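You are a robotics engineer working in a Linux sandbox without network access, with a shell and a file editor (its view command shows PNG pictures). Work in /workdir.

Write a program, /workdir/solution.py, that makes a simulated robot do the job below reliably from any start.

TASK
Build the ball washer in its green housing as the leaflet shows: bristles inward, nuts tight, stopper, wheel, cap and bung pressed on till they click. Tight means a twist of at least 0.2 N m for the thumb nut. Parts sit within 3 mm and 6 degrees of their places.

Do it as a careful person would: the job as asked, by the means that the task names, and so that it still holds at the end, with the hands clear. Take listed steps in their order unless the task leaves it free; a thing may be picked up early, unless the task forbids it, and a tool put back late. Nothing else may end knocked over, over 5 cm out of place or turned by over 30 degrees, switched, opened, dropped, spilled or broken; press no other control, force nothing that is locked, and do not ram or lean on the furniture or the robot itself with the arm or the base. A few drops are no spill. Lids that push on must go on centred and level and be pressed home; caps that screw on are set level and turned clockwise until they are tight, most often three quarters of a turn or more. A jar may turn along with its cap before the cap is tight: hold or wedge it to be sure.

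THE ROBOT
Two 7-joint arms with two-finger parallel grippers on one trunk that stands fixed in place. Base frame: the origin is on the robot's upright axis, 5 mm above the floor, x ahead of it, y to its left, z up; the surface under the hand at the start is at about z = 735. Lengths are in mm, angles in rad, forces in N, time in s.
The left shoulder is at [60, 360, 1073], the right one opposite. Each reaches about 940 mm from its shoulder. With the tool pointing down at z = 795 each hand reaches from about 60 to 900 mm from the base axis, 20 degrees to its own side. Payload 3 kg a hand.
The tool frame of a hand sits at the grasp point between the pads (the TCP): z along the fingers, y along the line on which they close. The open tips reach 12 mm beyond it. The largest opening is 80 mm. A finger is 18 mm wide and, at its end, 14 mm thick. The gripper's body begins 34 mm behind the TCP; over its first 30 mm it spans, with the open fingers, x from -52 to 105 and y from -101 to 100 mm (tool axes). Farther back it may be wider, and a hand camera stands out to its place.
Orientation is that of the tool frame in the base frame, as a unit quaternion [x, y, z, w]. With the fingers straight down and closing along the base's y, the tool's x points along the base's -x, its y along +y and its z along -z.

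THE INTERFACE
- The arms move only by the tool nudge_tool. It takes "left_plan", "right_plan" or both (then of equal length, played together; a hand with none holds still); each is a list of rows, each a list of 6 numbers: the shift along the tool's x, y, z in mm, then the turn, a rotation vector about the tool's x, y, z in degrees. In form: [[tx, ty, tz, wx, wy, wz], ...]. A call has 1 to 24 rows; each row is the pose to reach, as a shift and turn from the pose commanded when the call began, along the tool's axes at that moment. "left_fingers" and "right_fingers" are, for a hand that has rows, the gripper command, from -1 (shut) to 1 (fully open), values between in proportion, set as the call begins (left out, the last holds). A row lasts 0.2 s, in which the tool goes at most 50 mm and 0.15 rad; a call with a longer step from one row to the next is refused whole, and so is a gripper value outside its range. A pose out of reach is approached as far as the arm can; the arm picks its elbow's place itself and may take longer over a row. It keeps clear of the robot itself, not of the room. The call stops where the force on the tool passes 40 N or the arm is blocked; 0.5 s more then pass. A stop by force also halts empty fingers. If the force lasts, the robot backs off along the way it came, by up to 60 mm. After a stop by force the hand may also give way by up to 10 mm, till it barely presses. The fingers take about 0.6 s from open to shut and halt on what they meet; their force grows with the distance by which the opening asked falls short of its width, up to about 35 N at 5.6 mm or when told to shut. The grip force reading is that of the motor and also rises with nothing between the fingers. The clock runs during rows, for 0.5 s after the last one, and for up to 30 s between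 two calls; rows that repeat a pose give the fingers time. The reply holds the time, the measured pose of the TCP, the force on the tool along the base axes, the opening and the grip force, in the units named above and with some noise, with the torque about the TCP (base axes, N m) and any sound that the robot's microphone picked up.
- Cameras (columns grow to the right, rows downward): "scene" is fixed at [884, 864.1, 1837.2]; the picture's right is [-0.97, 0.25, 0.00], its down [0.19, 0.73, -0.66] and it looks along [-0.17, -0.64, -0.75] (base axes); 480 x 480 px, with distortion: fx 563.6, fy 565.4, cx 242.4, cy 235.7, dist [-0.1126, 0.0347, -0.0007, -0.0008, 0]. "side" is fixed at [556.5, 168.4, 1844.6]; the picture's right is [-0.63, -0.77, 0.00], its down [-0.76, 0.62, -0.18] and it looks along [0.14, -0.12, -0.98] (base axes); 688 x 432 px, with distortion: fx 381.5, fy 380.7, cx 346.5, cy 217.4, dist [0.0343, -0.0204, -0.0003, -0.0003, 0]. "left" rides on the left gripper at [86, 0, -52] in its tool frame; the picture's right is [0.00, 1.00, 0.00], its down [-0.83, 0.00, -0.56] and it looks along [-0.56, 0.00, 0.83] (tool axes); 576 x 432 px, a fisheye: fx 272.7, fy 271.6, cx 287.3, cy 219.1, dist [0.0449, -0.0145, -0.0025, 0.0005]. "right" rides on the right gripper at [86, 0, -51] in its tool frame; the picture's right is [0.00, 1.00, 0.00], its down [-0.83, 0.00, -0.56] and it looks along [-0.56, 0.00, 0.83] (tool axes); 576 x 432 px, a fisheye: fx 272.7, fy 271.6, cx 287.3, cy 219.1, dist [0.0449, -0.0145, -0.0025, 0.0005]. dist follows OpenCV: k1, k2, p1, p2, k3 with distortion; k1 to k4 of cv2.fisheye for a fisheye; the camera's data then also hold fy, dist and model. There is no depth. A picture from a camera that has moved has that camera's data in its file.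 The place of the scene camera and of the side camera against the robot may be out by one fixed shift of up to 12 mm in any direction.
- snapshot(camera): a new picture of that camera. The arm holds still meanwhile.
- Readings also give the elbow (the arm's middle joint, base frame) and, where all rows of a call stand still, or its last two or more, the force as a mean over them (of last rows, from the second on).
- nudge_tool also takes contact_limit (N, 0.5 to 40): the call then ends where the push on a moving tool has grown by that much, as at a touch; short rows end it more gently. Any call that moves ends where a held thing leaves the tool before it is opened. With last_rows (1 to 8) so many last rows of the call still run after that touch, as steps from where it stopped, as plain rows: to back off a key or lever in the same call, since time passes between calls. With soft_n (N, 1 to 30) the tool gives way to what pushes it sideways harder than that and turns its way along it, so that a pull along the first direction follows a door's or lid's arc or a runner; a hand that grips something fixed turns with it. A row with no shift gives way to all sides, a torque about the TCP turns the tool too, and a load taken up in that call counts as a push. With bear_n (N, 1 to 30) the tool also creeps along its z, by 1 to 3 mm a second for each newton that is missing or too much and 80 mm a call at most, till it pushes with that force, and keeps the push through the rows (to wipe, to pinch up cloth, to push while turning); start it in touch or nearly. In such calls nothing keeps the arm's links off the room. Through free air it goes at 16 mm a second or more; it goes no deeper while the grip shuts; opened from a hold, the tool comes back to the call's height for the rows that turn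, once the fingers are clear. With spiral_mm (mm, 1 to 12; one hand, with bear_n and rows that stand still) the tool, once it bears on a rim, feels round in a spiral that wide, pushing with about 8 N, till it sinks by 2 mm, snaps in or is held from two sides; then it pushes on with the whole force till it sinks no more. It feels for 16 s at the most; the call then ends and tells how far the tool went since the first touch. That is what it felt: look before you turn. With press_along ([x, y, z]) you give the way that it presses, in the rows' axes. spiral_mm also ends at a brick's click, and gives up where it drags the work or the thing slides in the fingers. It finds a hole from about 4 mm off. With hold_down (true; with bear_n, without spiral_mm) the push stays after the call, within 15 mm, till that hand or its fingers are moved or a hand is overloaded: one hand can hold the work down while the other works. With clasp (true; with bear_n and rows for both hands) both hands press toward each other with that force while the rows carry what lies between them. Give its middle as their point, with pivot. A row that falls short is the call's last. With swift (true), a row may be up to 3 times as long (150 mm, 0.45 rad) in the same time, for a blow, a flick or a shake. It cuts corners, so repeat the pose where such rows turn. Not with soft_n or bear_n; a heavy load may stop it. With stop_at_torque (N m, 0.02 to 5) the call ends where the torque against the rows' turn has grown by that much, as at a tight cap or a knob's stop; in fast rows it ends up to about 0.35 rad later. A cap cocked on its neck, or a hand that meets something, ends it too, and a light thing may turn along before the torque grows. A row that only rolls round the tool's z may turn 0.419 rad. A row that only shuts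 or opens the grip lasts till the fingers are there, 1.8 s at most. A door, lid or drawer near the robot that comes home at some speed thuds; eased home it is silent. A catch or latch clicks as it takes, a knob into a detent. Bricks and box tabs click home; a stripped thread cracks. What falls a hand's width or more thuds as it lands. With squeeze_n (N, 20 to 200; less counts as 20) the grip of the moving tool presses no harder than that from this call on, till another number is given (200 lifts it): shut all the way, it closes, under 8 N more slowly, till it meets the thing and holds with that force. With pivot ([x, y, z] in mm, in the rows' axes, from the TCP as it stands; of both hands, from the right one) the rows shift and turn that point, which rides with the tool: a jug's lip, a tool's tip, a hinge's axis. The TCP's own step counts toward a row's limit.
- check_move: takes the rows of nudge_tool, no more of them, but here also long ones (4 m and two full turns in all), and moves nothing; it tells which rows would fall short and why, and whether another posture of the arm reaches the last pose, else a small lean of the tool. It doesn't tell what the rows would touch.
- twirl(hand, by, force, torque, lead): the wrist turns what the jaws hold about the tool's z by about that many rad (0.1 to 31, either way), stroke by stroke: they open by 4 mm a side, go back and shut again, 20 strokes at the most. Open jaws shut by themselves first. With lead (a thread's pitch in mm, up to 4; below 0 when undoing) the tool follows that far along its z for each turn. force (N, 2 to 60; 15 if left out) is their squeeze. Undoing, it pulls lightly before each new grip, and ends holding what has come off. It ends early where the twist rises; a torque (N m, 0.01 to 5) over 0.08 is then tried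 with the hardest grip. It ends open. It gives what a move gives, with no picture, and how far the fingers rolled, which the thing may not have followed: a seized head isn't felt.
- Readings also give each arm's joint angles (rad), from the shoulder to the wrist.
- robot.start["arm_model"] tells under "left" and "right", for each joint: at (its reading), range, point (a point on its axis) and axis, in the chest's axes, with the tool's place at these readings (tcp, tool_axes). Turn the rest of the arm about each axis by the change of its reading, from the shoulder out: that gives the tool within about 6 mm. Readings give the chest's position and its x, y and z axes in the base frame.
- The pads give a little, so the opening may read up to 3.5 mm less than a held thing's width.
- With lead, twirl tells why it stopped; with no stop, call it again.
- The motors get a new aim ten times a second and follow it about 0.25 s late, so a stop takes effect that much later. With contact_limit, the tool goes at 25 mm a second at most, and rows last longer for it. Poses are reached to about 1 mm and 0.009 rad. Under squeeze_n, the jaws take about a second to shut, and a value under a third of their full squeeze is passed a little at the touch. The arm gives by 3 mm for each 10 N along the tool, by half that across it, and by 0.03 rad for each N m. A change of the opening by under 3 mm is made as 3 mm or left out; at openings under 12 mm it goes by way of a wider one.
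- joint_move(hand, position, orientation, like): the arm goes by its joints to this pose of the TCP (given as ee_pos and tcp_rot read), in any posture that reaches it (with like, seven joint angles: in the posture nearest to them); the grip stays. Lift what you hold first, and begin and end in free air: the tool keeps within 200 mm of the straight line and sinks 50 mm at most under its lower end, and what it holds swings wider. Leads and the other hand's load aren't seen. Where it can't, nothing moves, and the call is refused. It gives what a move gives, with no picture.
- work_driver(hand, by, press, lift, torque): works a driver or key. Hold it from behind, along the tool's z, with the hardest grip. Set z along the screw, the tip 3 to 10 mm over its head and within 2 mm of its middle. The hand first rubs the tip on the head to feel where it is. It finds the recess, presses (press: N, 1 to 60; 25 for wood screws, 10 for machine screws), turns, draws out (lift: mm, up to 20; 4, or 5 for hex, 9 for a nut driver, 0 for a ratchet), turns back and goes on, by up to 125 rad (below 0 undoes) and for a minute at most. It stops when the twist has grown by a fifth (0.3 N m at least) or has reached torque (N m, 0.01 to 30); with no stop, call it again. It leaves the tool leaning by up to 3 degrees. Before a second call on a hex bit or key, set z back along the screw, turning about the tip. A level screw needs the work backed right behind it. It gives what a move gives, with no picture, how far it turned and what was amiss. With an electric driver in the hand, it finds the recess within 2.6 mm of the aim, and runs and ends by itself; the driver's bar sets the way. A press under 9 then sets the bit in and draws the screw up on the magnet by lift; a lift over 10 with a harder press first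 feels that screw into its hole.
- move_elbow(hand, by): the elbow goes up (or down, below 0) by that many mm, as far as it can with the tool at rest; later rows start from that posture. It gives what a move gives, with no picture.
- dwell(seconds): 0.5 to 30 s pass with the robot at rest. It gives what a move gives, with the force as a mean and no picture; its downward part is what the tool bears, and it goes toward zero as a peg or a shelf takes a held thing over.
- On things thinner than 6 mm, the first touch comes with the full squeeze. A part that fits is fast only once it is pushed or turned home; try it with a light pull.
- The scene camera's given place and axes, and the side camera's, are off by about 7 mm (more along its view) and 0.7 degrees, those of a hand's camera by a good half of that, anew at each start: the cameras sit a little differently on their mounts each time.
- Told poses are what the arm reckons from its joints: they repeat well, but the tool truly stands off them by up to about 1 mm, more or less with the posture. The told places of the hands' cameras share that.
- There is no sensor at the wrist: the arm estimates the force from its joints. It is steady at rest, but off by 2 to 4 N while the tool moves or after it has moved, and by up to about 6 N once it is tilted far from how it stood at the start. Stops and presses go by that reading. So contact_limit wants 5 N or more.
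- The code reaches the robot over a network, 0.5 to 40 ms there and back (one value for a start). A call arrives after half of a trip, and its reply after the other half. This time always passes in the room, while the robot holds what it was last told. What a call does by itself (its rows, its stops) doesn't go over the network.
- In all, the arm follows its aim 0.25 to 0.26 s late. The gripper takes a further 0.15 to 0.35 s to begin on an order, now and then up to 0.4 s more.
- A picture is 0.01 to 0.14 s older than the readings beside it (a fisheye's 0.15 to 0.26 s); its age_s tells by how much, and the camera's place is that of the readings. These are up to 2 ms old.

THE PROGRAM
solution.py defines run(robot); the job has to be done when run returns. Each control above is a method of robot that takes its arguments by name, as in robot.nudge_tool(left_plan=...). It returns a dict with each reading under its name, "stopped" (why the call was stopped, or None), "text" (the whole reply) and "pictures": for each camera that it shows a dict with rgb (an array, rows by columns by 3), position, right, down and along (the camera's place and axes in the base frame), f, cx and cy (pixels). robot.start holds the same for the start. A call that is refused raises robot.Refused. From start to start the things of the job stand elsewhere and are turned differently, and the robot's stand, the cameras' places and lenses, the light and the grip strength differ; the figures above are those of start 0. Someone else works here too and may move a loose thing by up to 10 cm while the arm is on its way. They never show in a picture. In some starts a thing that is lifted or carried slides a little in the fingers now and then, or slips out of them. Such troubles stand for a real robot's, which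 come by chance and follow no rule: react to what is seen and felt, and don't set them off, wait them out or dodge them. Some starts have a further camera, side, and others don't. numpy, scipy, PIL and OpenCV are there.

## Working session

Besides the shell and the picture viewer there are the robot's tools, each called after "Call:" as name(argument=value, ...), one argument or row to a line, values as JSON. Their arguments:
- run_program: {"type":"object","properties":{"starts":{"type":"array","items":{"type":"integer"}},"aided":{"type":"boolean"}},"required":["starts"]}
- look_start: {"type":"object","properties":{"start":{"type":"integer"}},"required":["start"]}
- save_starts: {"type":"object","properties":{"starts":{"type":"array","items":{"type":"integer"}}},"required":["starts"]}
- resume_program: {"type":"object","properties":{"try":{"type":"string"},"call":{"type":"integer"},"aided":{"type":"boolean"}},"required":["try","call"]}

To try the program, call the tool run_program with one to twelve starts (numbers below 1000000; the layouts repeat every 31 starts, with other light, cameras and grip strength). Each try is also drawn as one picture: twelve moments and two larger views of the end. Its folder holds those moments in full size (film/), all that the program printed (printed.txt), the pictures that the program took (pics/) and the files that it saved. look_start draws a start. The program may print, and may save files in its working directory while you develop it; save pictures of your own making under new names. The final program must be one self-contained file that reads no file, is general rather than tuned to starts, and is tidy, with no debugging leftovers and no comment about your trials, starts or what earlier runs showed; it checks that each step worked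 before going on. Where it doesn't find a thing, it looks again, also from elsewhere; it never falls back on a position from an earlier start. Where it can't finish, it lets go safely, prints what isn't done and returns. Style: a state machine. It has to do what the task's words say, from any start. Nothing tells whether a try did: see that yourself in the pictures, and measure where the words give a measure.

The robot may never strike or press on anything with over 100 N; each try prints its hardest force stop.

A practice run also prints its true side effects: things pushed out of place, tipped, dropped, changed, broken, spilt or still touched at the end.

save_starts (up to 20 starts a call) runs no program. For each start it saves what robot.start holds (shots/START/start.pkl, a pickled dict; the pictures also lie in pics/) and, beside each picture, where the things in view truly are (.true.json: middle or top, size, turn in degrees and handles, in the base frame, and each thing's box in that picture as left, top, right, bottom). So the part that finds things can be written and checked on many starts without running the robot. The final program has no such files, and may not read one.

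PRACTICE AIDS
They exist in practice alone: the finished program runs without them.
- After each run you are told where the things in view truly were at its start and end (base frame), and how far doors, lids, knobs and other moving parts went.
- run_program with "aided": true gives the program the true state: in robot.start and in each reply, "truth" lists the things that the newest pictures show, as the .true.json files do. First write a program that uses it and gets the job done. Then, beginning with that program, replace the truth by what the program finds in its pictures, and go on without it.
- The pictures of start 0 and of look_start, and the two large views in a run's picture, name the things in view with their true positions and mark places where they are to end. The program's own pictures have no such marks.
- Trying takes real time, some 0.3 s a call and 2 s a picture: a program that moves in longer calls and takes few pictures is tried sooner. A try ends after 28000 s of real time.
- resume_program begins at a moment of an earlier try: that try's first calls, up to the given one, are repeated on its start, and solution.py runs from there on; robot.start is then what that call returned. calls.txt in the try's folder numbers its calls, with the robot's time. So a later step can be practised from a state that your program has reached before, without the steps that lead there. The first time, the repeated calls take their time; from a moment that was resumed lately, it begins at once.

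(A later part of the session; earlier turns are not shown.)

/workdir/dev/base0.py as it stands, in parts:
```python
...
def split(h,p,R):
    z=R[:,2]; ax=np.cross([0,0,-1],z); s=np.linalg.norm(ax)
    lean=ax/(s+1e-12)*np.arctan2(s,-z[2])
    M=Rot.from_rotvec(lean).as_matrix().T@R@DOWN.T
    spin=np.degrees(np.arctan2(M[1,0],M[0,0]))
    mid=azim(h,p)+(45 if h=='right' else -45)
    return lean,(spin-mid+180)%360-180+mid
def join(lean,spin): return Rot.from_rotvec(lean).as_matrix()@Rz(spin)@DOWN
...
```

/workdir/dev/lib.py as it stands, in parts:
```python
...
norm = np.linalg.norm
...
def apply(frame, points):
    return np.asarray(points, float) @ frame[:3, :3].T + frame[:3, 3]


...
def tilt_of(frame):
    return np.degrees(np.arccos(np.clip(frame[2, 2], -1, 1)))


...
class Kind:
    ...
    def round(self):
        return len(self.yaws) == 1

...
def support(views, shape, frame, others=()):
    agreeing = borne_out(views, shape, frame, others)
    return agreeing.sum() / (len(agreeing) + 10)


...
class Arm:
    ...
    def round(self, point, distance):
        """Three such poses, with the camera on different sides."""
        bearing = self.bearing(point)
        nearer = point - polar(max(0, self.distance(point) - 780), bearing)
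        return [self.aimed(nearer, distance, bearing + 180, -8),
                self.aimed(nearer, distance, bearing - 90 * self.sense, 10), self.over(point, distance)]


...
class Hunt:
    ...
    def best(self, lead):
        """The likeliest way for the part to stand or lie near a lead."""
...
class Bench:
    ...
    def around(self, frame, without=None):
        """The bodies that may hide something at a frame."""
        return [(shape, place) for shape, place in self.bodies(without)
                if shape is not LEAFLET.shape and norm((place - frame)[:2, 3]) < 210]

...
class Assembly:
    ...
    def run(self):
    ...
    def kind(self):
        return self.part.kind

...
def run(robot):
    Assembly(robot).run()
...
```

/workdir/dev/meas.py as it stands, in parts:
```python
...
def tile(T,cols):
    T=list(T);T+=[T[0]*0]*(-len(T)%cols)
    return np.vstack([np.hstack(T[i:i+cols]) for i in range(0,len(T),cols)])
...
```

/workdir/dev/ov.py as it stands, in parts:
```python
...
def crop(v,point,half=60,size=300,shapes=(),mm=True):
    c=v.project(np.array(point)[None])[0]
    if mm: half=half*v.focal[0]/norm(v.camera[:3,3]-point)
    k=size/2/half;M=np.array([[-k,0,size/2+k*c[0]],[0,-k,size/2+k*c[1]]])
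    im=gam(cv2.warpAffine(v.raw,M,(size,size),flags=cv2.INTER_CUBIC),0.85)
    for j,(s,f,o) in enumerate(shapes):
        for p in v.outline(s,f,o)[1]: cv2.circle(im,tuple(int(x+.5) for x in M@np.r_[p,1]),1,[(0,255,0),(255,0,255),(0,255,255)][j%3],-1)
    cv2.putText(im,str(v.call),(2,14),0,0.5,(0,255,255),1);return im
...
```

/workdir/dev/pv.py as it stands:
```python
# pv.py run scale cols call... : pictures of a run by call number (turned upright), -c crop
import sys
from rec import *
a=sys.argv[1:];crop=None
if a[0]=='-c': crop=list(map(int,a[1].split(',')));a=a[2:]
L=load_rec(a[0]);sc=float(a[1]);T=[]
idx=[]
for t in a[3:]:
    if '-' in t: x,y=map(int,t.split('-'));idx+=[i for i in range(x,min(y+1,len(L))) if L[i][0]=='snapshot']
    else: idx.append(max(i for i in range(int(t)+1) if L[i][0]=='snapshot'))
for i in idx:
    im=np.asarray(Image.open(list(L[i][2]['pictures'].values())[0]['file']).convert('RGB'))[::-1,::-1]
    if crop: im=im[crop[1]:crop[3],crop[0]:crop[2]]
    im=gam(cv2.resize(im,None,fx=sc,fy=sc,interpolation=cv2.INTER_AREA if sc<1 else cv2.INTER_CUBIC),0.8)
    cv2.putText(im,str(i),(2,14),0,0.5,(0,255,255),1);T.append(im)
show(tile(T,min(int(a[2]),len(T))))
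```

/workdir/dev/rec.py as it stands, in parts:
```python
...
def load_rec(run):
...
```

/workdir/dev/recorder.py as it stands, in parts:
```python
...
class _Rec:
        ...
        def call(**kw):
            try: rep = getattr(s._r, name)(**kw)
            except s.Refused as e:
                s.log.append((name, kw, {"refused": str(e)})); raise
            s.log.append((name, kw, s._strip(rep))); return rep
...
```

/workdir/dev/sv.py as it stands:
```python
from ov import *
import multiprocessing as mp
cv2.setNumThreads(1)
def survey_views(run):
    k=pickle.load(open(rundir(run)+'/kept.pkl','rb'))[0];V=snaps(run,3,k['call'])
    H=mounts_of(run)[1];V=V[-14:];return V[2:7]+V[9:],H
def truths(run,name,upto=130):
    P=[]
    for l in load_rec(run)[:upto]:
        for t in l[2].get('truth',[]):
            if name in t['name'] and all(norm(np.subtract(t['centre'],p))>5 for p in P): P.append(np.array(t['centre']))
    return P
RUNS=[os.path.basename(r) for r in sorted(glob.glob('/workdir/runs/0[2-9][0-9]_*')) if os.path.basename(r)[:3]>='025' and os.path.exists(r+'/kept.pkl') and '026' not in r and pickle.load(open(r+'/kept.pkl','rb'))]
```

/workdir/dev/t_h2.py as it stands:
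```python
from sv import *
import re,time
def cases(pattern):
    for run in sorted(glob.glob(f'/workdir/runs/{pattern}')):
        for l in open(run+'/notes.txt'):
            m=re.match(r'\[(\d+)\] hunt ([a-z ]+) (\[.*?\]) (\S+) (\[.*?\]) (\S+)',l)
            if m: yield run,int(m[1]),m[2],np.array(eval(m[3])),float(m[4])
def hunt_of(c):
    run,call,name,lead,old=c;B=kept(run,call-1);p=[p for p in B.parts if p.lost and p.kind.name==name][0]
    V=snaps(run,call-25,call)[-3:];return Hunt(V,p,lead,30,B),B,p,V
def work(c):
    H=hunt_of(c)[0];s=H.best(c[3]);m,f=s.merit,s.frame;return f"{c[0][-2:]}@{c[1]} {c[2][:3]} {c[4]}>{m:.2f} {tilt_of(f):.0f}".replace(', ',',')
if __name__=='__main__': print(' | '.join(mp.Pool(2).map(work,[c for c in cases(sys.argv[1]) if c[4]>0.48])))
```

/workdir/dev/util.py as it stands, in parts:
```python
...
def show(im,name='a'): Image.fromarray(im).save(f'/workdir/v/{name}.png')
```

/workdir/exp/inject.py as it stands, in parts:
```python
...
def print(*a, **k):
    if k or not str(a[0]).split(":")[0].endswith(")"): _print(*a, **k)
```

Call:
run_program(
  starts=[110,111,112,113,114,115,116,117],
  aided=true,
)

```text
start 110: the program ran to its end; ended at 2656 s after 1574 calls; force stops 0; side effects: none; picture: runs/034_start110/film.png
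truly, at the start (base frame, mm): floor brush middle [638.0, 429.0, 752.0], turned -79.0 degrees; stiff brush middle [671.0, -200.0, 775.0], turned -93.0 degrees; soft brush middle [666.0, -294.0, 775.0], turned -93.0 degrees; stiff brush middle [669.0, -247.0, 775.0], turned -93.0 degrees; soft brush middle [664.0, -341.0, 775.0], turned -93.0 degrees; stiff brush middle [659.0, -435.0, 775.0], turned -93.0 degrees; soft brush middle [661.0, -388.0, 775.0], turned -93.0 degrees; rotor brush middle [754.0, -356.0, 782.0], turned -76.0 degrees; seal ring middle [805.0, -224.0, 743.0], turned -88.0 degrees; washer cover middle [856.0, 276.0, 760.0], turned -88.0 degrees; bearing bush middle [603.0, 223.0, 757.0], turned -102.0 degrees; towel post middle [670.0, 292.0, 793.0], turned -102.0 degrees; groove brush middle [654.0, 219.0, 782.0], turned -102.0 degrees; thumb nut middle [595.0, -43.0, 745.0], turned -102.0 degrees; thumb nut middle [610.0, -121.0, 745.0], turned -112.0 degrees; thumb nut middle [565.0, -178.0, 745.0], turned -123.0 degrees
truly, at the end (base frame, mm): floor brush middle [768.0, 19.0, 768.0], turned -164.0 degrees; stiff brush middle [824.0, 49.0, 786.0], turned -62.0 degrees; soft brush middle [771.0, 83.0, 786.0], turned -3.0 degrees; stiff brush middle [766.0, -43.0, 786.0], turned 177.0 degrees; soft brush middle [822.0, -14.0, 786.0], turned -123.0 degrees; stiff brush middle [716.0, 53.0, 786.0], turned 57.0 degrees; soft brush middle [712.0, -11.0, 786.0], turned 118.0 degrees; rotor brush middle [769.0, 20.0, 826.0], turned -50.0 degrees; seal ring middle [768.0, 20.0, 795.0], turned -61.0 degrees; washer cover middle [781.0, 20.0, 821.0], turned -93.0 degrees; bearing bush middle [769.0, 20.0, 838.0], turned -114.0 degrees; towel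 post middle [856.0, -84.0, 798.0], turned -97.0 degrees; groove brush middle [663.0, -68.0, 787.0], turned -130.0 degrees; thumb nut middle [723.0, -69.0, 833.0], turned -59.0 degrees; thumb nut middle [731.0, 111.0, 833.0], turned -93.0 degrees; thumb nut middle [868.0, 15.0, 833.0], turned -140.0 degrees
The ball washer is built.
cpu 209 calls 1575

start 111: the program ran to its end; ended at 3393 s after 1858 calls; force stops 2, the hardest at 75 N; side effects: none; picture: runs/034_start111/film.png
truly, at the start (base frame, mm): floor brush middle [575.0, 479.0, 750.0], turned -89.0 degrees; stiff brush middle [667.0, -130.0, 773.0], turned -89.0 degrees; soft brush middle [670.0, -224.0, 773.0], turned -89.0 degrees; stiff brush middle [668.0, -177.0, 773.0], turned -89.0 degrees; soft brush middle [671.0, -271.0, 773.0], turned -89.0 degrees; stiff brush middle [673.0, -365.0, 773.0], turned -89.0 degrees; soft brush middle [672.0, -318.0, 773.0], turned -89.0 degrees; rotor brush middle [771.0, -347.0, 780.0], turned -72.0 degrees; seal ring middle [812.0, -146.0, 741.0], turned -92.0 degrees; washer cover middle [775.0, 346.0, 758.0], turned -82.0 degrees; bearing bush middle [542.0, 265.0, 755.0], turned -85.0 degrees; towel post middle [585.0, 351.0, 791.0], turned -85.0 degrees; groove brush middle [591.0, 276.0, 780.0], turned -85.0 degrees; thumb nut middle [592.0, -86.0, 743.0], turned -68.0 degrees; thumb nut middle [555.0, -153.0, 743.0], turned -71.0 degrees; thumb nut middle [580.0, -261.0, 743.0], turned -67.0 degrees
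truly, at the end (base frame, mm): floor brush middle [738.0, 90.0, 766.0], turned 179.0 degrees; stiff brush middle [791.0, 125.0, 784.0], turned -56.0 degrees; soft brush middle [796.0, 62.0, 785.0], turned -117.0 degrees; stiff brush middle [742.0, 27.0, 785.0], turned -176.0 degrees; soft brush middle [734.0, 153.0, 785.0], turned 4.0 degrees; stiff brush middle [681.0, 118.0, 785.0], turned 64.0 degrees; soft brush middle [686.0, 54.0, 785.0], turned 125.0 degrees; rotor brush middle [739.0, 90.0, 824.0], turned -39.0 degrees; seal ring middle [738.0, 90.0, 793.0], turned -67.0 degrees; washer cover middle [751.0, 91.0, 819.0], turned -86.0 degrees; bearing bush middle [739.0, 90.0, 836.0], turned -41.0 degrees; towel post middle [837.0, -4.0, 797.0], turned 81.0 degrees; groove brush middle [671.0, 167.0, 763.0], turned -2.0 degrees; thumb nut middle [691.0, 176.0, 831.0], turned -34.0 degrees; thumb nut middle [702.0, -3.0, 831.0], turned -57.0 degrees; thumb nut middle [837.0, 96.0, 831.0], turned -44.0 degrees
The ball washer is built.
cpu 324 calls 1859

start 112: the program ran to its end; ended at 6165 s after 3072 calls; force stops 0; side effects: bw groove on the floor; picture: runs/034_start112/film.png
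truly, at the start (base frame, mm): floor brush middle [552.0, 561.0, 762.0], turned -86.0 degrees; stiff brush middle [697.0, -27.0, 785.0], turned -83.0 degrees; soft brush middle [707.0, -120.0, 785.0], turned -83.0 degrees; stiff brush middle [702.0, -73.0, 785.0], turned -83.0 degrees; soft brush middle [713.0, -167.0, 785.0], turned -83.0 degrees; stiff brush middle [723.0, -260.0, 785.0], turned -83.0 degrees; soft brush middle [718.0, -214.0, 785.0], turned -83.0 degrees; rotor brush middle [811.0, -299.0, 792.0], turned -68.0 degrees; seal ring middle [880.0, -85.0, 753.0], turned -71.0 degrees; washer cover middle [793.0, 474.0, 769.0], turned -64.0 degrees; bearing bush middle [563.0, 304.0, 767.0], turned -77.0 degrees; towel post middle [594.0, 395.0, 803.0], turned -77.0 degrees; groove brush middle [610.0, 322.0, 792.0], turned -77.0 degrees; thumb nut middle [625.0, -49.0, 755.0], turned -87.0 degrees; thumb nut middle [597.0, 24.0, 755.0], turned -119.0 degrees; thumb nut middle [580.0, -63.0, 755.0], turned -68.0 degrees
truly, at the end (base frame, mm): floor brush middle [749.0, 156.0, 778.0], turned -177.0 degrees; stiff brush middle [690.0, 178.0, 796.0], turned 69.0 degrees; soft brush middle [739.0, 217.0, 796.0], turned 9.0 degrees; stiff brush middle [798.0, 195.0, 796.0], turned -51.0 degrees; soft brush middle [808.0, 132.0, 796.0], turned -111.0 degrees; stiff brush middle [759.0, 93.0, 796.0], turned -172.0 degrees; soft brush middle [700.0, 116.0, 796.0], turned 129.0 degrees; rotor brush middle [749.0, 155.0, 836.0], turned 7.0 degrees; seal ring middle [749.0, 156.0, 805.0], turned -76.0 degrees; washer cover middle [762.0, 156.0, 830.0], turned -81.0 degrees; bearing bush middle [750.0, 155.0, 848.0], turned 16.0 degrees; towel post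 middle [1025.0, -36.0, 757.0], turned 11.0 degrees; groove brush middle [176.0, 238.0, 18.0], turned 47.0 degrees; thumb nut middle [847.0, 171.0, 843.0], turned -46.0 degrees; thumb nut middle [694.0, 237.0, 843.0], turned -50.0 degrees; thumb nut middle [721.0, 60.0, 843.0], turned -55.0 degrees
The ball washer is built.
cpu 1198 calls 3073

start 113: the program ran to its end; ended at 5541 s after 2839 calls; force stops 0; side effects: bw bush on the floor; picture: runs/034_start113/film.png
truly, at the start (base frame, mm): floor brush middle [611.0, 453.0, 755.0], turned -91.0 degrees; stiff brush middle [680.0, -154.0, 778.0], turned -95.0 degrees; soft brush middle [672.0, -247.0, 778.0], turned -95.0 degrees; stiff brush middle [676.0, -200.0, 778.0], turned -95.0 degrees; soft brush middle [669.0, -294.0, 778.0], turned -95.0 degrees; stiff brush middle [661.0, -388.0, 778.0], turned -95.0 degrees; soft brush middle [665.0, -341.0, 778.0], turned -95.0 degrees; rotor brush middle [760.0, -381.0, 785.0], turned -67.0 degrees; seal ring middle [819.0, -201.0, 746.0], turned -93.0 degrees; washer cover middle [830.0, 326.0, 763.0], turned -89.0 degrees; bearing bush middle [584.0, 225.0, 760.0], turned -86.0 degrees; towel post middle [628.0, 311.0, 796.0], turned -86.0 degrees; groove brush middle [633.0, 236.0, 785.0], turned -86.0 degrees; thumb nut middle [609.0, -126.0, 748.0], turned -91.0 degrees; thumb nut middle [573.0, -189.0, 748.0], turned -97.0 degrees; thumb nut middle [551.0, -263.0, 748.0], turned -99.0 degrees
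truly, at the end (base frame, mm): 
The ball washer is built.
cpu 976 calls 2840

start 114: the program ran to its end; ended at 2687 s after 1558 calls; force stops 0; side effects: none; picture: runs/034_start114/film.png
truly, at the start (base frame, mm): floor brush middle [719.0, 398.0, 751.0], turned -69.0 degrees; stiff brush middle [644.0, -199.0, 774.0], turned -92.0 degrees; soft brush middle [641.0, -293.0, 774.0], turned -92.0 degrees; stiff brush middle [642.0, -246.0, 774.0], turned -92.0 degrees; soft brush middle [639.0, -340.0, 774.0], turned -92.0 degrees; stiff brush middle [635.0, -434.0, 774.0], turned -92.0 degrees; soft brush middle [637.0, -387.0, 774.0], turned -92.0 degrees; rotor brush middle [723.0, -445.0, 781.0], turned -90.0 degrees; seal ring middle [783.0, -298.0, 742.0], turned -98.0 degrees; washer cover middle [933.0, 209.0, 759.0], turned -112.0 degrees; bearing bush middle [633.0, 144.0, 756.0], turned -98.0 degrees; towel post middle [694.0, 219.0, 792.0], turned -98.0 degrees; groove brush middle [684.0, 144.0, 781.0], turned -98.0 degrees; thumb nut middle [586.0, -178.0, 744.0], turned -92.0 degrees; thumb nut middle [580.0, -264.0, 744.0], turned -107.0 degrees; thumb nut middle [573.0, -314.0, 744.0], turned -103.0 degrees
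truly, at the end (base frame, mm): floor brush middle [764.0, -43.0, 767.0], turned -93.0 degrees; stiff brush middle [755.0, -106.0, 786.0], turned 173.0 degrees; soft brush middle [771.0, 19.0, 786.0], turned -8.0 degrees; stiff brush middle [822.0, -19.0, 785.0], turned -67.0 degrees; soft brush middle [814.0, -81.0, 786.0], turned -128.0 degrees; stiff brush middle [714.0, -5.0, 786.0], turned 52.0 degrees; soft brush middle [706.0, -68.0, 786.0], turned 112.0 degrees; rotor brush middle [764.0, -44.0, 825.0], turned -57.0 degrees; seal ring middle [763.0, -42.0, 794.0], turned -68.0 degrees; washer cover middle [775.0, -46.0, 820.0], turned -98.0 degrees; bearing bush middle [763.0, -44.0, 837.0], turned -76.0 degrees; towel post middle [841.0, -154.0, 798.0], turned -153.0 degrees; groove brush middle [651.0, -120.0, 786.0], turned -127.0 degrees; thumb nut middle [734.0, 51.0, 832.0], turned -113.0 degrees; thumb nut middle [862.0, -56.0, 832.0], turned 104.0 degrees; thumb nut middle [710.0, -126.0, 832.0], turned 57.0 degrees
The ball washer is built.
cpu 161 calls 1559

start 115: the program ran to its end; ended at 7426 s after 3849 calls; force stops 0; side effects: bw button on the floor; picture: runs/034_start115/film.png
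truly, at the start (base frame, mm): floor brush middle [689.0, 323.0, 764.0], turned -106.0 degrees; stiff brush middle [639.0, -268.0, 787.0], turned -101.0 degrees; soft brush middle [621.0, -360.0, 787.0], turned -101.0 degrees; stiff brush middle [630.0, -314.0, 787.0], turned -101.0 degrees; soft brush middle [611.0, -406.0, 787.0], turned -101.0 degrees; stiff brush middle [593.0, -498.0, 787.0], turned -101.0 degrees; soft brush middle [602.0, -452.0, 787.0], turned -101.0 degrees; rotor brush middle [669.0, -469.0, 794.0], turned -120.0 degrees; seal ring middle [794.0, -350.0, 754.0], turned -97.0 degrees; washer cover middle [855.0, 188.0, 771.0], turned -100.0 degrees; bearing bush middle [618.0, 121.0, 769.0], turned -97.0 degrees; towel post middle [677.0, 196.0, 805.0], turned -97.0 degrees; groove brush middle [668.0, 122.0, 794.0], turned -97.0 degrees; thumb nut middle [555.0, -148.0, 757.0], turned -97.0 degrees; thumb nut middle [567.0, -215.0, 757.0], turned -119.0 degrees; thumb nut middle [549.0, -353.0, 757.0], turned -65.0 degrees
truly, at the end (base frame, mm): floor brush middle [747.0, -85.0, 780.0], turned 161.0 degrees; stiff brush middle [736.0, -147.0, 798.0], turned 169.0 degrees; soft brush middle [687.0, -106.0, 798.0], turned 109.0 degrees; stiff brush middle [806.0, -64.0, 798.0], turned -71.0 degrees; soft brush middle [795.0, -126.0, 798.0], turned -130.0 degrees; stiff brush middle [699.0, -44.0, 798.0], turned 49.0 degrees; soft brush middle [759.0, -23.0, 798.0], turned -11.0 degrees; rotor brush middle [747.0, -86.0, 838.0], turned -94.0 degrees; seal ring middle [746.0, -85.0, 806.0], turned -71.0 degrees; washer cover middle [758.0, -88.0, 832.0], turned -101.0 degrees; bearing bush middle [747.0, -86.0, 850.0], turned -143.0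 degrees; towel post middle [819.0, -200.0, 810.0], turned -90.0 degrees; groove brush middle [674.0, 123.0, 796.0], turned -104.0 degrees; thumb nut middle [689.0, -166.0, 845.0], turned -73.0 degrees; thumb nut middle [722.0, 11.0, 845.0], turned -114.0 degrees; thumb nut middle [844.0, -103.0, 845.0], turned 159.0 degrees
The ball washer is built.
cpu 1314 calls 3850

start 116: the program ran to its end; ended at 5900 s after 3158 calls; force stops 0; side effects: none; picture: runs/034_start116/film.png
truly, at the start (base frame, mm): floor brush middle [739.0, 323.0, 750.0], turned -113.0 degrees; stiff brush middle [623.0, -305.0, 773.0], turned -99.0 degrees; soft brush middle [609.0, -398.0, 773.0], turned -99.0 degrees; stiff brush middle [616.0, -352.0, 773.0], turned -99.0 degrees; soft brush middle [601.0, -444.0, 773.0], turned -99.0 degrees; stiff brush middle [586.0, -537.0, 773.0], turned -99.0 degrees; soft brush middle [594.0, -491.0, 773.0], turned -99.0 degrees; rotor brush middle [677.0, -474.0, 780.0], turned -105.0 degrees; seal ring middle [766.0, -342.0, 740.0], turned -99.0 degrees; washer cover middle [910.0, 182.0, 757.0], turned -104.0 degrees; bearing bush middle [631.0, 125.0, 755.0], turned -108.0 degrees; towel post middle [704.0, 188.0, 791.0], turned -108.0 degrees; groove brush middle [681.0, 116.0, 780.0], turned -108.0 degrees; thumb nut middle [576.0, -241.0, 743.0], turned -110.0 degrees; thumb nut middle [531.0, -295.0, 743.0], turned -95.0 degrees; thumb nut middle [530.0, -356.0, 743.0], turned -96.0 degrees
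truly, at the end (base frame, mm): floor brush middle [761.0, -96.0, 766.0], turned -162.0 degrees; stiff brush middle [750.0, -157.0, 784.0], turned 168.0 degrees; soft brush middle [701.0, -115.0, 784.0], turned 108.0 degrees; stiff brush middle [822.0, -76.0, 784.0], turned -71.0 degrees; soft brush middle [809.0, -137.0, 784.0], turned -132.0 degrees; stiff brush middle [714.0, -54.0, 784.0], turned 48.0 degrees; soft brush middle [775.0, -33.0, 784.0], turned -12.0 degrees; rotor brush middle [762.0, -96.0, 824.0], turned -82.0 degrees; seal ring middle [762.0, -95.0, 792.0], turned -69.0 degrees; washer cover middle [775.0, -98.0, 818.0], turned -102.0 degrees; bearing bush middle [763.0, -96.0, 835.0], turned -109.0 degrees; towel post middle [832.0, -212.0, 796.0], turned -14.0 degrees; groove brush middle [632.0, 71.0, 780.0], turned -135.0 degrees; thumb nut middle [859.0, -115.0, 830.0], turned 85.0 degrees; thumb nut middle [703.0, -175.0, 830.0], turned -53.0 degrees; thumb nut middle [739.0, 1.0, 830.0], turned -38.0 degrees
The ball washer is built.
cpu 902 calls 3159

start 117: the program ran to its end; ended at 8467 s after 4414 calls; force stops 0; side effects: bw nut on the floor; bw nut on the floor; bw button on the floor; picture: runs/034_start117/film.png
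truly, at the start (base frame, mm): floor brush middle [637.0, 377.0, 757.0], turned -94.0 degrees; stiff brush middle [646.0, -207.0, 780.0], turned -100.0 degrees; soft brush middle [629.0, -299.0, 780.0], turned -100.0 degrees; stiff brush middle [637.0, -253.0, 780.0], turned -100.0 degrees; soft brush middle [620.0, -345.0, 780.0], turned -100.0 degrees; stiff brush middle [604.0, -438.0, 780.0], turned -100.0 degrees; soft brush middle [612.0, -392.0, 780.0], turned -100.0 degrees; rotor brush middle [689.0, -429.0, 787.0], turned -104.0 degrees; seal ring middle [800.0, -303.0, 748.0], turned -90.0 degrees; washer cover middle [860.0, 224.0, 765.0], turned -89.0 degrees; bearing bush middle [624.0, 155.0, 762.0], turned -90.0 degrees; towel post middle [673.0, 237.0, 798.0], turned -90.0 degrees; groove brush middle [674.0, 162.0, 787.0], turned -90.0 degrees; thumb nut middle [554.0, -85.0, 750.0], turned -127.0 degrees; thumb nut middle [579.0, -145.0, 750.0], turned -73.0 degrees; thumb nut middle [514.0, -259.0, 750.0], turned -106.0 degrees
truly, at the end (base frame, mm): floor brush middle [744.0, -43.0, 773.0], turned -171.0 degrees; stiff brush middle [735.0, -106.0, 791.0], turned 173.0 degrees; soft brush middle [685.0, -67.0, 791.0], turned 112.0 degrees; stiff brush middle [801.0, -20.0, 791.0], turned -67.0 degrees; soft brush middle [751.0, 19.0, 791.0], turned -8.0 degrees; stiff brush middle [693.0, -5.0, 791.0], turned 53.0 degrees; soft brush middle [794.0, -81.0, 791.0], turned -128.0 degrees; rotor brush middle [744.0, -43.0, 831.0], turned -74.0 degrees; seal ring middle [742.0, -43.0, 800.0], turned -60.0 degrees; washer cover middle [756.0, -45.0, 828.0], turned -97.0 degrees; bearing bush middle [744.0, -43.0, 845.0], turned 133.0 degrees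; towel post middle [908.0, -429.0, 752.0], turned -177.0 degrees; groove brush middle [678.0, 120.0, 753.0], turned -77.0 degrees; thumb nut middle [841.0, -56.0, 838.0], turned -45.0 degrees; thumb nut middle [1137.0, 8.0, 10.0], turned 23.0 degrees; thumb nut middle [266.0, -332.0, 16.0], turned -98.0 degrees
The ball washer is built.
cpu 1586 calls 4415
```

```bash
cd /workdir; cat dev/story.py; cd dev && python story.py 034
```

```text
# story.py glob : one line for each part that had trouble
import sys,glob,re
AB={'it slipped out of the fingers':'slip','it is nowhere to be seen':'NOWHERE','it lay too awkwardly to be picked up':'drawn','it is no longer where it was':'gone',"it doesn't sit in its place":'NOSIT'}
for f in sorted(glob.glob(f'/workdir/runs/{sys.argv[1]}*/notes.txt')):
    print(f.split('/')[-2][4:],end=': ');cur=[];k=None
    for l in open(f):
        m=re.match(r'\[(\d+)\] (\S+) ?(.*)',l)
        if not m: continue
        c,t,r=m.groups()
        if t=='==':
            n=r.split(' [')[0].split()[0]
            if n!=k and cur: print(k.upper(),' '.join(cur),end=' | ');cur=[]
            k=n
            if '>' in r: cur.append(f"h{r.count('>')}")
        elif t=='INJECTED': cur.append(f'inj@{c}')
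        elif t=='TROUBLE':
            w=r.split(' [')[0].split(' ',1)[1];w=AB.get(w,f'<{w}>')
            if not(w=='slip' and cur and cur[-1][:3]=='inj'): cur.append(f'{w}@{c}' if not cur or not cur[-1].startswith(w) else w[:2]+'"')
        elif t=='hunt':
            x=re.findall(r'-?\d+\.?\d*',r);cur.append(f"{x[3].lstrip('0')}/{float(x[7]):.0f}")
        elif t in('GIVEUP','crash','press','replan'): cur.append(t)
    print(k.upper() if cur else '',' '.join(cur))
start110: SOFT inj@314 .89/82 h1 | COVER inj@495 1.21/0 | THUMB inj@613 .93/0 | STOPPER inj@1301 1.16/0 | TOWEL replan |  
start111: STOPPER inj@968 1.17/0 | BEARING inj@1055 .75/178 h1 | WHEEL gone@1164 1.1/0 | GROOVE inj@1245 .84/103 drawn@1286 .94/103 drawn@1325 .87/103 <the left hand met something>@1357 drawn@1367 .84/102 drawn@1407 GIVEUP | BUNG inj@1487 .64/135 .21/81 .17/87 h1 replan NOSIT@1785 1.09/0
start112: ROTOR inj@410 .94/84 h1 | BEARING inj@1145 .63/180 .21/92 .44/9 .33/76 .37/75 .29/83 .34/108 .41/106 .54/105 drawn@1407 .61/176 .41/7 .75/179 drawn@1485 .66/177 .43/0 .27/66 .29/93 .32/111 .34/77 .47/81 .26/89 .34/84 .49/93 .38/108 .43/76 drawn@1814 .64/177 .25/18 .39/21 .33/76 .32/87 .31/82 .44/71 .5/93 .21/100 h1 replan | WHEEL replan inj@2171 .95/44 | GROOVE inj@2258 .32/128 .76/96 drawn@2346 .35/106 .34/159 .34/76 .51/91 .26/101 .29/62 .3/90 h1 gone@2598 .39/107 .36/103 .34/74 .44/85 .34/94 .4/40 .48/91 .3/157 NOWHERE@2857 GIVEUP | TOWEL inj@2880 NOSIT@2913 .85/60 drawn@2952 .75/83 <no hand gets at it>@2983 <n" <no hand gets at it>@2989 <n" GIVEUP |  
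start113: BEARING inj@1061 .53/175 .29/171 .39/138 .43/82 .43/82 .35/125 .33/78 .31/118 .44/83 .37/94 .49/107 .43/69 h1 <the fingers don't get round it>@1404 .1/88 .53/0 .21/65 .24/67 .17/50 .3/82 .36/79 .28/123 .08/31 .37/80 .58/91 .45/128 .4/108 .31/69 .42/109 .36/88 .27/87 <no hand gets at it>@1828 <n" <no hand gets at it>@1834 <n" GIVEUP | WHEEL inj@1861 .83/178 h1 | GROOVE inj@2003 .78/88 h1 | TOWEL inj@2129 .66/92 .43/81 .42/77 .49/85 .55/85 .51/78 .29/117 .32/106 .42/92 .54/93 .45/110 .42/106 .43/90 .43/79 .36/84 .49/106 .48/38 .5/93 .48/89 .46/95 .51/94 .37/84 .42/98 .36/61 drawn@2633 .28/93 .4/159 .77/87 h1 |  
start114: FLOOR gone@96 .83/0 | STIFF replan | THUMB inj@481 .89/0 | STOPPER inj@1096 1.18/0 | WHEEL inj@1208 .81/179 h1 | BUNG inj@1447 .89/101 h1
start115: FLOOR inj@110 .81/16 | SEAL gone@378 1.17/0 | BEARING inj@1092 .41/9 .47/77 .2/100 .25/48 .18/131 .38/112 .06/78 .46/123 .29/75 .17/137 .24/72 .27/106 .26/101 .33/66 .35/49 .33/68 NOWHERE@1476 .23/86 .31/171 .38/13 .44/68 .27/7 .31/75 .67/90 .51/138 .27/95 .29/72 .26/91 .26/131 .3/58 h1 | WHEEL inj@1929 .8/155 h1 | GROOVE gone@2043 .52/90 .4/85 .4/89 .36/94 .41/106 .36/100 .47/96 .34/84 .33/90 .42/116 .41/0 .41/116 .34/79 .28/107 drawn@2403 .39/105 .41/90 .43/85 .48/91 .45/143 .52/89 .46/70 .39/115 .23/34 .37/89 .37/59 .34/86 drawn@2742 .31/162 .24/134 .37/128 .44/85 .46/84 .33/137 .35/115 .29/96 .49/91 .26/97 .41/90 .6/93 .36/86 drawn@3109 .28/5 .38/70 .43/111 .26/107 .29/85 .5/84 .41/95 .33/94 .44/85 .46/90 NOWHERE@3398 GIVEUP | CAP inj@3454 .3/150 .22/151 .14/90 NOWHERE@3636 .24/147 .17/170 NOWHERE@3806 GIVEUP |  
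start116: SEAL inj@359 1.19/0 NOSIT@436 1.11/5 | BEARING inj@1206 .31/10 .37/74 .32/54 .6/79 .43/132 .19/91 .39/94 .4/6 .51/121 .35/65 .38/85 .26/92 h1 | GROOVE gone@1661 .44/86 .41/60 .25/123 .36/94 .4/98 .32/146 .43/87 .27/84 .37/130 NOWHERE@1945 .37/79 .39/72 .27/82 .32/116 .56/91 .37/96 .4/80 .2/104 .37/86 .35/87 .39/95 <no hand gets at it>@2255 GIVEUP | TOWEL gone@2267 .41/100 .34/78 .32/96 .36/84 .79/4 inj@2435 .91/90 gone@2484 1.08/91 <the right arm was stopped on its way>@2542 .9/90 NOSIT@2635 .74/86 h2 | CAP gone@2769 1.11/0 gone@2818 1.31/0 gone@2868 1.32/0 gone@2920 1.32/0 | BUNG gone@3005 .87/0 inj@3055 .84/101 h1
start117: FLOOR gone@95 .85/0 | STIFF inj@213 .92/0 | THUMB inj@561 NOWHERE@706 .52/0 <it doesn't go in>@939 GIVEUP inj@968 NOWHERE@1102 NO" GIVEUP | STOPPER inj@1466 1.18/0 <it doesn't go in>@1560 1.38/0 NOSIT@1674 1.16/0 <it doesn't go in>@1771 1.22/0 <it doesn't go in>@1874 1.2/0 NOSIT@1981 GIVEUP | BEARING inj@2009 .35/18 .31/172 .33/172 .31/120 .35/73 .6/174 .61/79 .28/155 .32/131 .31/48 .6/75 .51/143 .27/85 .41/80 .33/88 .32/94 .33/75 .31/100 .27/169 .33/72 .34/110 .41/66 .25/106 drawn@2516 .76/179 h1 | WHEEL inj@2622 .88/0 | GROOVE inj@2709 .74/85 drawn@2748 .69/86 .31/174 .72/86 drawn@2841 .75/86 drawn@2878 .7/86 .7/86 .63/86 .43/154 .25/88 .55/90 .28/87 .45/143 .43/82 drawn@3151 .69/87 .22/108 .76/86 drawn@3277 GIVEUP | TOWEL inj@3303 NOSIT@3337 .42/81 .68/74 .55/90 .28/93 .2/93 .23/101 .23/90 .61/90 .6/75 .45/88 .41/112 .66/95 .43/94 .49/88 .44/93 .44/91 .5/88 .46/121 .54/84 .37/95 .58/91 .48/83 <no hand gets at it>@3799 <n" <no hand gets at it>@3805 <n" <no hand gets at it>@3811 GIVEUP | CAP inj@3838 .17/159 .2/30 .29/28 .36/68 .37/125 NOWHERE@4068 .02/0 .27/170 .21/139 .41/68 .34/144 .37/142 NOWHERE@4315 GIVEUP | BUNG inj@4339 .93/0
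```

```bash
cd /workdir/dev && cat > trk.py <<'E'
# trk.py run name... : prints when the true place of things changed
import sys
from rec import *
L=load_rec(sys.argv[1])
names=set(t['name'] for l in L for t in l[2].get('truth',[]))
if len(sys.argv)<3: print(names)
for n in sys.argv[2:]:
    last=None;out=[]
    for i,l in enumerate(L):
        for t in l[2].get('truth',[]):
            if n in t['name']:
                c=np.array(t['centre'])
                if last is None or norm(c-last)>3: out.append(f"{i}:{c.round().astype(int).tolist()}/{t.get('tilt',0)}".replace(' ',''));last=c
    print(n,' '.join(out[:16]))
E
python trk.py 034_start116; python trk.py 034_start116 groove towel bush; python trk.py 034_start115 groove bush;  grep -E "seen" ../runs/034_start116/notes.txt | tail -14 | tr '\n' ' '; grep -E "seen" ../runs/034_start115/notes.txt | tail -5| tr '\n' ' '; python pv.py 034_start116 0.6 4 1190 1661 2267 2769 2818 2868 2920 3005
```

```text
{'stiff brush', 'soft brush', 'bearing bush', 'seal ring', 'washer cover', 'rotor brush', 'towel post', 'floor brush', 'groove brush', 'thumb nut'}
groove 0:[681,116,780]/0 1206:[674,113,780]/15 1570:[666,112,780]/2 2773:[635,72,780]/12 2822:[632,71,780]/12
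towel 0:[704,188,791]/0 1206:[691,177,791]/5 1570:[691,181,791]/4 2432:[689,179,816]/6 2434:[738,38,900]/4 2435:[726,-23,831]/92 2538:[722,-21,850]/85 2540:[802,-155,944]/28 2541:[802,-155,994]/28 2542:[414,-500,1016]/46 2544:[726,-24,905]/89 2545:[725,-23,855]/88 2548:[725,-22,831]/89 2550:[730,-23,831]/90 2551:[733,-22,830]/90 2600:[729,-22,831]/89
bush 0:[631,125,755]/0 1203:[632,124,780]/1 1205:[632,124,856]/1 1206:[646,139,767]/75 1570:[644,143,767]/74 1571:[644,143,790]/74 1573:[608,-79,986]/47 1574:[611,-78,986]/48 1603:[761,-96,907]/2 1607:[762,-94,890]/1 1611:[762,-94,886]/1 1613:[761,-95,836]/1
groove 0:[668,122,794]/0 1092:[675,121,796]/16
bush 0:[618,121,769]/0 1089:[617,122,794]/1 1091:[617,121,895]/1 1092:[641,74,764]/89 1093:[597,54,764]/90 1854:[595,53,789]/90 1856:[608,-70,999]/37 1892:[747,-85,921]/1 1897:[747,-86,905]/1 1900:[747,-85,899]/1 1901:[747,-86,850]/1
[2267] seen [1.6, 2.1, -0.0] 0.19 0.11 [2427] seen [1.0, 0.3, -0.0] 0.57 1.0 [2484] seen [1.7, -0.4, 0.0] 0.22 0.62 [2531] seen [1.6, 0.4, 0.0] 0.37 0.38 [2596] seen [1.4, 0.1, 0.1] 0.37 0.42 [2675] seen [-0.4, 1.2, 0.0] 0.72 0.48 [2769] seen [-2.5, -2.6, -0.0] 0.1 0.44 [2818] seen [0.1, -0.4, -0.0] 0.28 0.12 [2868] seen [0.1, -0.2, -0.0] 0.26 0.12 [2920] seen [-0.1, -0.0, -0.0] 0.28 0.25 [2971] seen [-0.1, -0.6, -0.0] 0.37 0.6 [3005] seen [0.3, -2.1, 0.0] 0.21 0.0 [3045] seen [0.8, -0.4, 0.0] 0.55 1.0 [3098] seen [0.3, -0.8, -0.0] 0.77 1.0 [3415] seen [-1.8, 0.2, -0.0] 0.77 1.0 [3445] seen [-2.7, 0.6, 0.0] 0.83 0.74 [3636] TROUBLE SEARCH it is nowhere to be seen [] [3806] TROUBLE SEARCH it is nowhere to be seen [] [3820] seen [-4.6, -0.5, -0.0] 0.7 1.0 
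```

View /workdir/v/a.png

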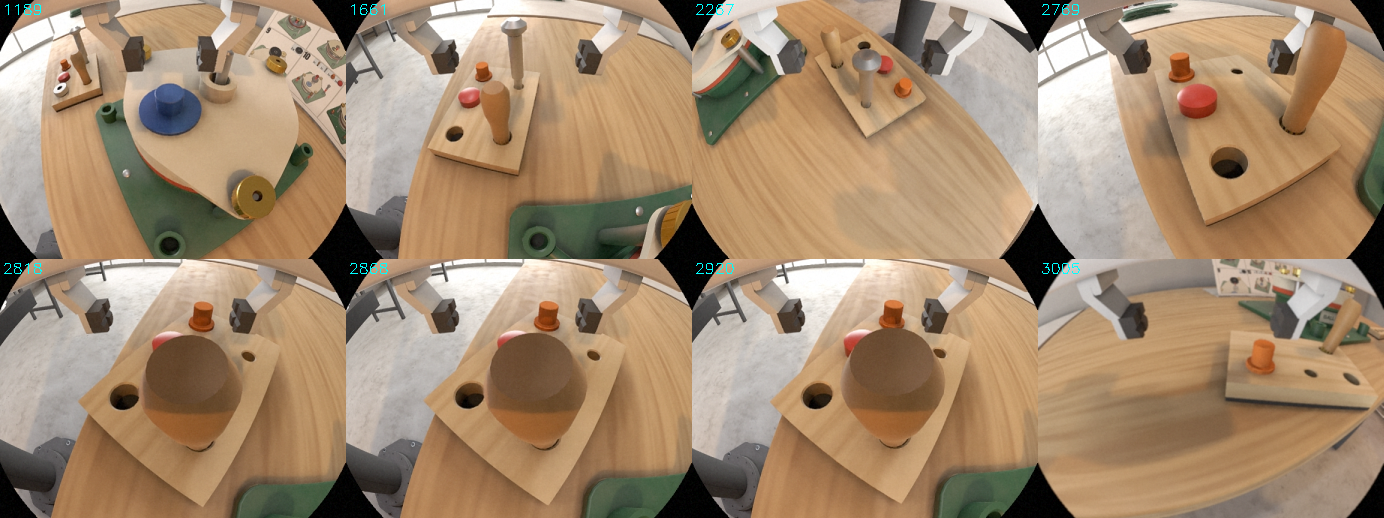

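```bash
cd /workdir/dev && cat slips.py; python slips.py 2>&1 | tail -40 | cut -c1-220; grep -c "width" ../runs/03[2-4]*/notes.txt | sed 's/.*runs.//; s/.notes.txt//' | tr '\n' ' '
```

```text
from rec import *
import re
for run in sorted(glob.glob('/workdir/runs/0[2-9]*')):
    if not os.path.exists(run+'/rec.pkl') or run[-14:] < '' : continue
    L=pickle.load(open(run+'/rec.pkl','rb'));N=open(run+'/notes.txt').read() if os.path.exists(run+'/notes.txt') else ''
    for i,(n,kw,r) in enumerate(L):
        if 'left the tool' in str(r.get('stopped')):
            h='left' if 'left_plan' in kw else 'right'
            j=max(j for j in range(i) if L[j][1].get(h+'_fingers')==-1)
            k=[m[2] for m in re.finditer(r'\[(\d+)\] == (\w+)',N) if int(m[1])<=i][-1:]
            d=np.subtract(r[h+'_ee_pos'],L[j][2][h+'_ee_pos'])
            print(os.path.basename(run).replace('_start','/'),*k,f"t{r['clock']-L[j][2]['clock']:.1f} dz{d[2]:.0f} dxy{norm(d[:2]):.0f}",end=' | ')
022/2 t7.5 dz16 dxy1 | 025/31 soft t5.0 dz88 dxy253 | 025/43 soft t4.2 dz108 dxy70 | 025/54 thumb t3.5 dz125 dxy34 | 025/61 seal t3.1 dz114 dxy1 | 027/47 t3.2 dz109 dxy31 | 032/38 soft t3.9 dz109 dxy69 | 032/39 cover t4.
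032_start32:20 032_start38:17 032_start39:21 032_start40:20 032_start47:23 032_start50:0 033_start31:16 033_start34:19 033_start35:11 033_start36:21 033_start37:18 033_start41:27 033_start43:17 033_start45:19 033_start50:16 033_start52:23 033_start54:32 033_start61:7 034_start110:24 034_start111:24 034_start112:23 034_start113:23 034_start114:24 034_start115:22 034_start116:26 034_start117:30 
```

```bash
cd /workdir/dev && python slips.py | cut -c200-900; echo; python story.py 033 | grep -o "[A-Z]* [^|]*slip@[0-9]*[^|]*" | cut -c1-120; cat ../runs/0[23]*/notes.txt | grep -c width
```

```text
69 | 032/39 cover t4.2 dz145 dxy120 | 032/47 floor t3.7 dz134 dxy8 | 032/47 floor t1.5 dz25 dxy0 | 032/47 groove t3.1 dz97 dxy10 | 033/35 cover t3.1 dz114 dxy15 | 033/43 stiff t16.6 dz33 dxy276 | 033/43 stopper t1.4 dz25 dxy1 | 033/45 soft t3.2 dz80 dxy54 | 033/45 soft t2.8 dz108 dxy1 | 033/54 stiff t1.3 dz25 dxy0 | 034/113 towel t10.4 dz106 dxy386 | 

 COVER slip@488 1.19/0 <the left hand met something>@533 1.38/0 <the left hand met something>@581 1.4/0 <the left hand m
 STIFF slip@338 .95/4 
 STOPPER slip@1291 1.43/0 inj@1336 1.19/0 crash
 SOFT slip@328 .94/22 slip@443 .98/0 
 STIFF slip@152 1.15/0 gone@188 1.09/0 
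720
```

```bash
cd /workdir/dev && python trk.py 034_start111 groove; python trk.py 034_start117 groove towel;  python trk.py 034_start112 groove towel; grep -hE "draw |TROUBLE" ../runs/034_start111/notes.txt | cut -c1-200 | tr '\n' ' '; cat > hv.py <<'E'
# hv.py run@call... : a view of each hunt with the frame that was found
from t_h2 import *
T=[];half=float(sys.argv[1]);n=int(sys.argv[2])
for a in sys.argv[3:]:
    r,c=a.split('@');r=r.replace('/','_start')
    c=[x for x in cases(r) if x[1]<=int(c)][-1];H,B,p,V=hunt_of(c);s=H.best(c[3]);m=apply(s.frame,p.kind.shape.middle)
    print(a,c[1],round(s.merit,2),s.edges,m.round(),round(tilt_of(s.frame)),[round(float(support([v],p.kind.shape,s.frame,B.around(s.frame))),2) for v in V])
    T+=[crop(v,m,half,300,[(p.kind.shape,s.frame,B.around(s.frame))]) for v in V[-n:]]
show(tile(T,min(len(T),4 if n!=3 else 3)))
E
python hv.py 110 2 034/111@1286 034/117@2748 034/117@3277 034/112@2346
```

```text
groove 0:[591,276,780]/0 1242:[591,276,805]/1 1244:[607,191,889]/0 1245:[654,166,767]/102 1246:[671,166,764]/102
groove 0:[674,162,787]/0 2706:[673,162,812]/1 2708:[673,162,896]/0 2709:[700,78,763]/81 2710:[679,117,753]/87 2840:[680,116,756]/94 2841:[678,116,753]/87 2876:[682,115,753]/87 3150:[679,114,755]/92 3838:[678,120,753]/87
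towel 0:[673,237,798]/0 3300:[673,237,824]/1 3302:[683,208,908]/0 3303:[716,120,898]/7 3305:[817,-162,948]/12 3306:[818,-161,851]/11 3310:[818,-163,834]/11 3314:[817,-162,828]/11 3317:[817,-165,804]/12 3318:[827,-167,801]/23 3320:[806,-282,752]/85 3321:[896,-427,752]/85 3323:[908,-429,752]/85
groove 0:[610,322,792]/0 2255:[608,321,817]/0 2257:[609,321,901]/0 2258:[647,183,800]/169 2259:[531,127,758]/87 2260:[176,238,18]/87
towel 0:[594,395,803]/0 2877:[593,395,828]/0 2879:[700,254,915]/22 2880:[728,238,886]/6 2882:[885,69,938]/27 2884:[885,70,845]/28 2888:[885,69,827]/27 2892:[885,68,823]/28 2895:[891,67,789]/39 2897:[898,67,777]/60 2950:[1025,-36,757]/85
[969] TROUBLE CARRY it slipped out of the fingers [] [1056] TROUBLE CARRY it slipped out of the fingers [] [1164] TROUBLE APPROACH it is no longer where it was [] [1246] TROUBLE CARRY it slipped out of the fingers [] [1283] draw [-73.9, 30.6, 0.0] [1286] TROUBLE DRAW_FREE it lay too awkwardly to be picked up [] [1322] draw [-73.9, 30.6, 0.0] [1325] TROUBLE DRAW_FREE it lay too awkwardly to be picked up [] [1357] TROUBLE DRAW_FREE the left hand met something ['stops so far: 1, the hardest at 75 N', 'stopped in row 3 (left hand): the force on the tool passed its limit at 75 N (the readings'] [1364] draw [0.0, 80.0, 0.0] [1367] TROUBLE DRAW_FREE it lay too awkwardly to be picked up ['stops so far: 1, the hardest at 75 N'] [1404] draw [-73.9, 30.6, 0.0] [1407] TROUBLE DRAW_FREE it lay too awkwardly to be picked up ['stops so far: 1, the hardest at 75 N'] [1488] TROUBLE CARRY it slipped out of the fingers ['stops so far: 1, the hardest at 75 N'] [1785] TROUBLE VERIFY it doesn't sit in its place ['stops so far: 2, the hardest at 75 N'] 034/111@1286 1278 0.86 182 [671. 166. 764.] 103 [0.82, 0.77, 0.15]
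034/117@2748 2740 0.75 233 [678. 116. 752.] 85 [0.58, 0.62, 0.56]
034/117@3277 3270 0.45 83 [676. 139. 757.] 86 [0.39, 0.52, 0.19]
034/112@2346 2337 0.35 140 [858. 141. 854.] 98 [0.46, 0.24, 0.28]
```

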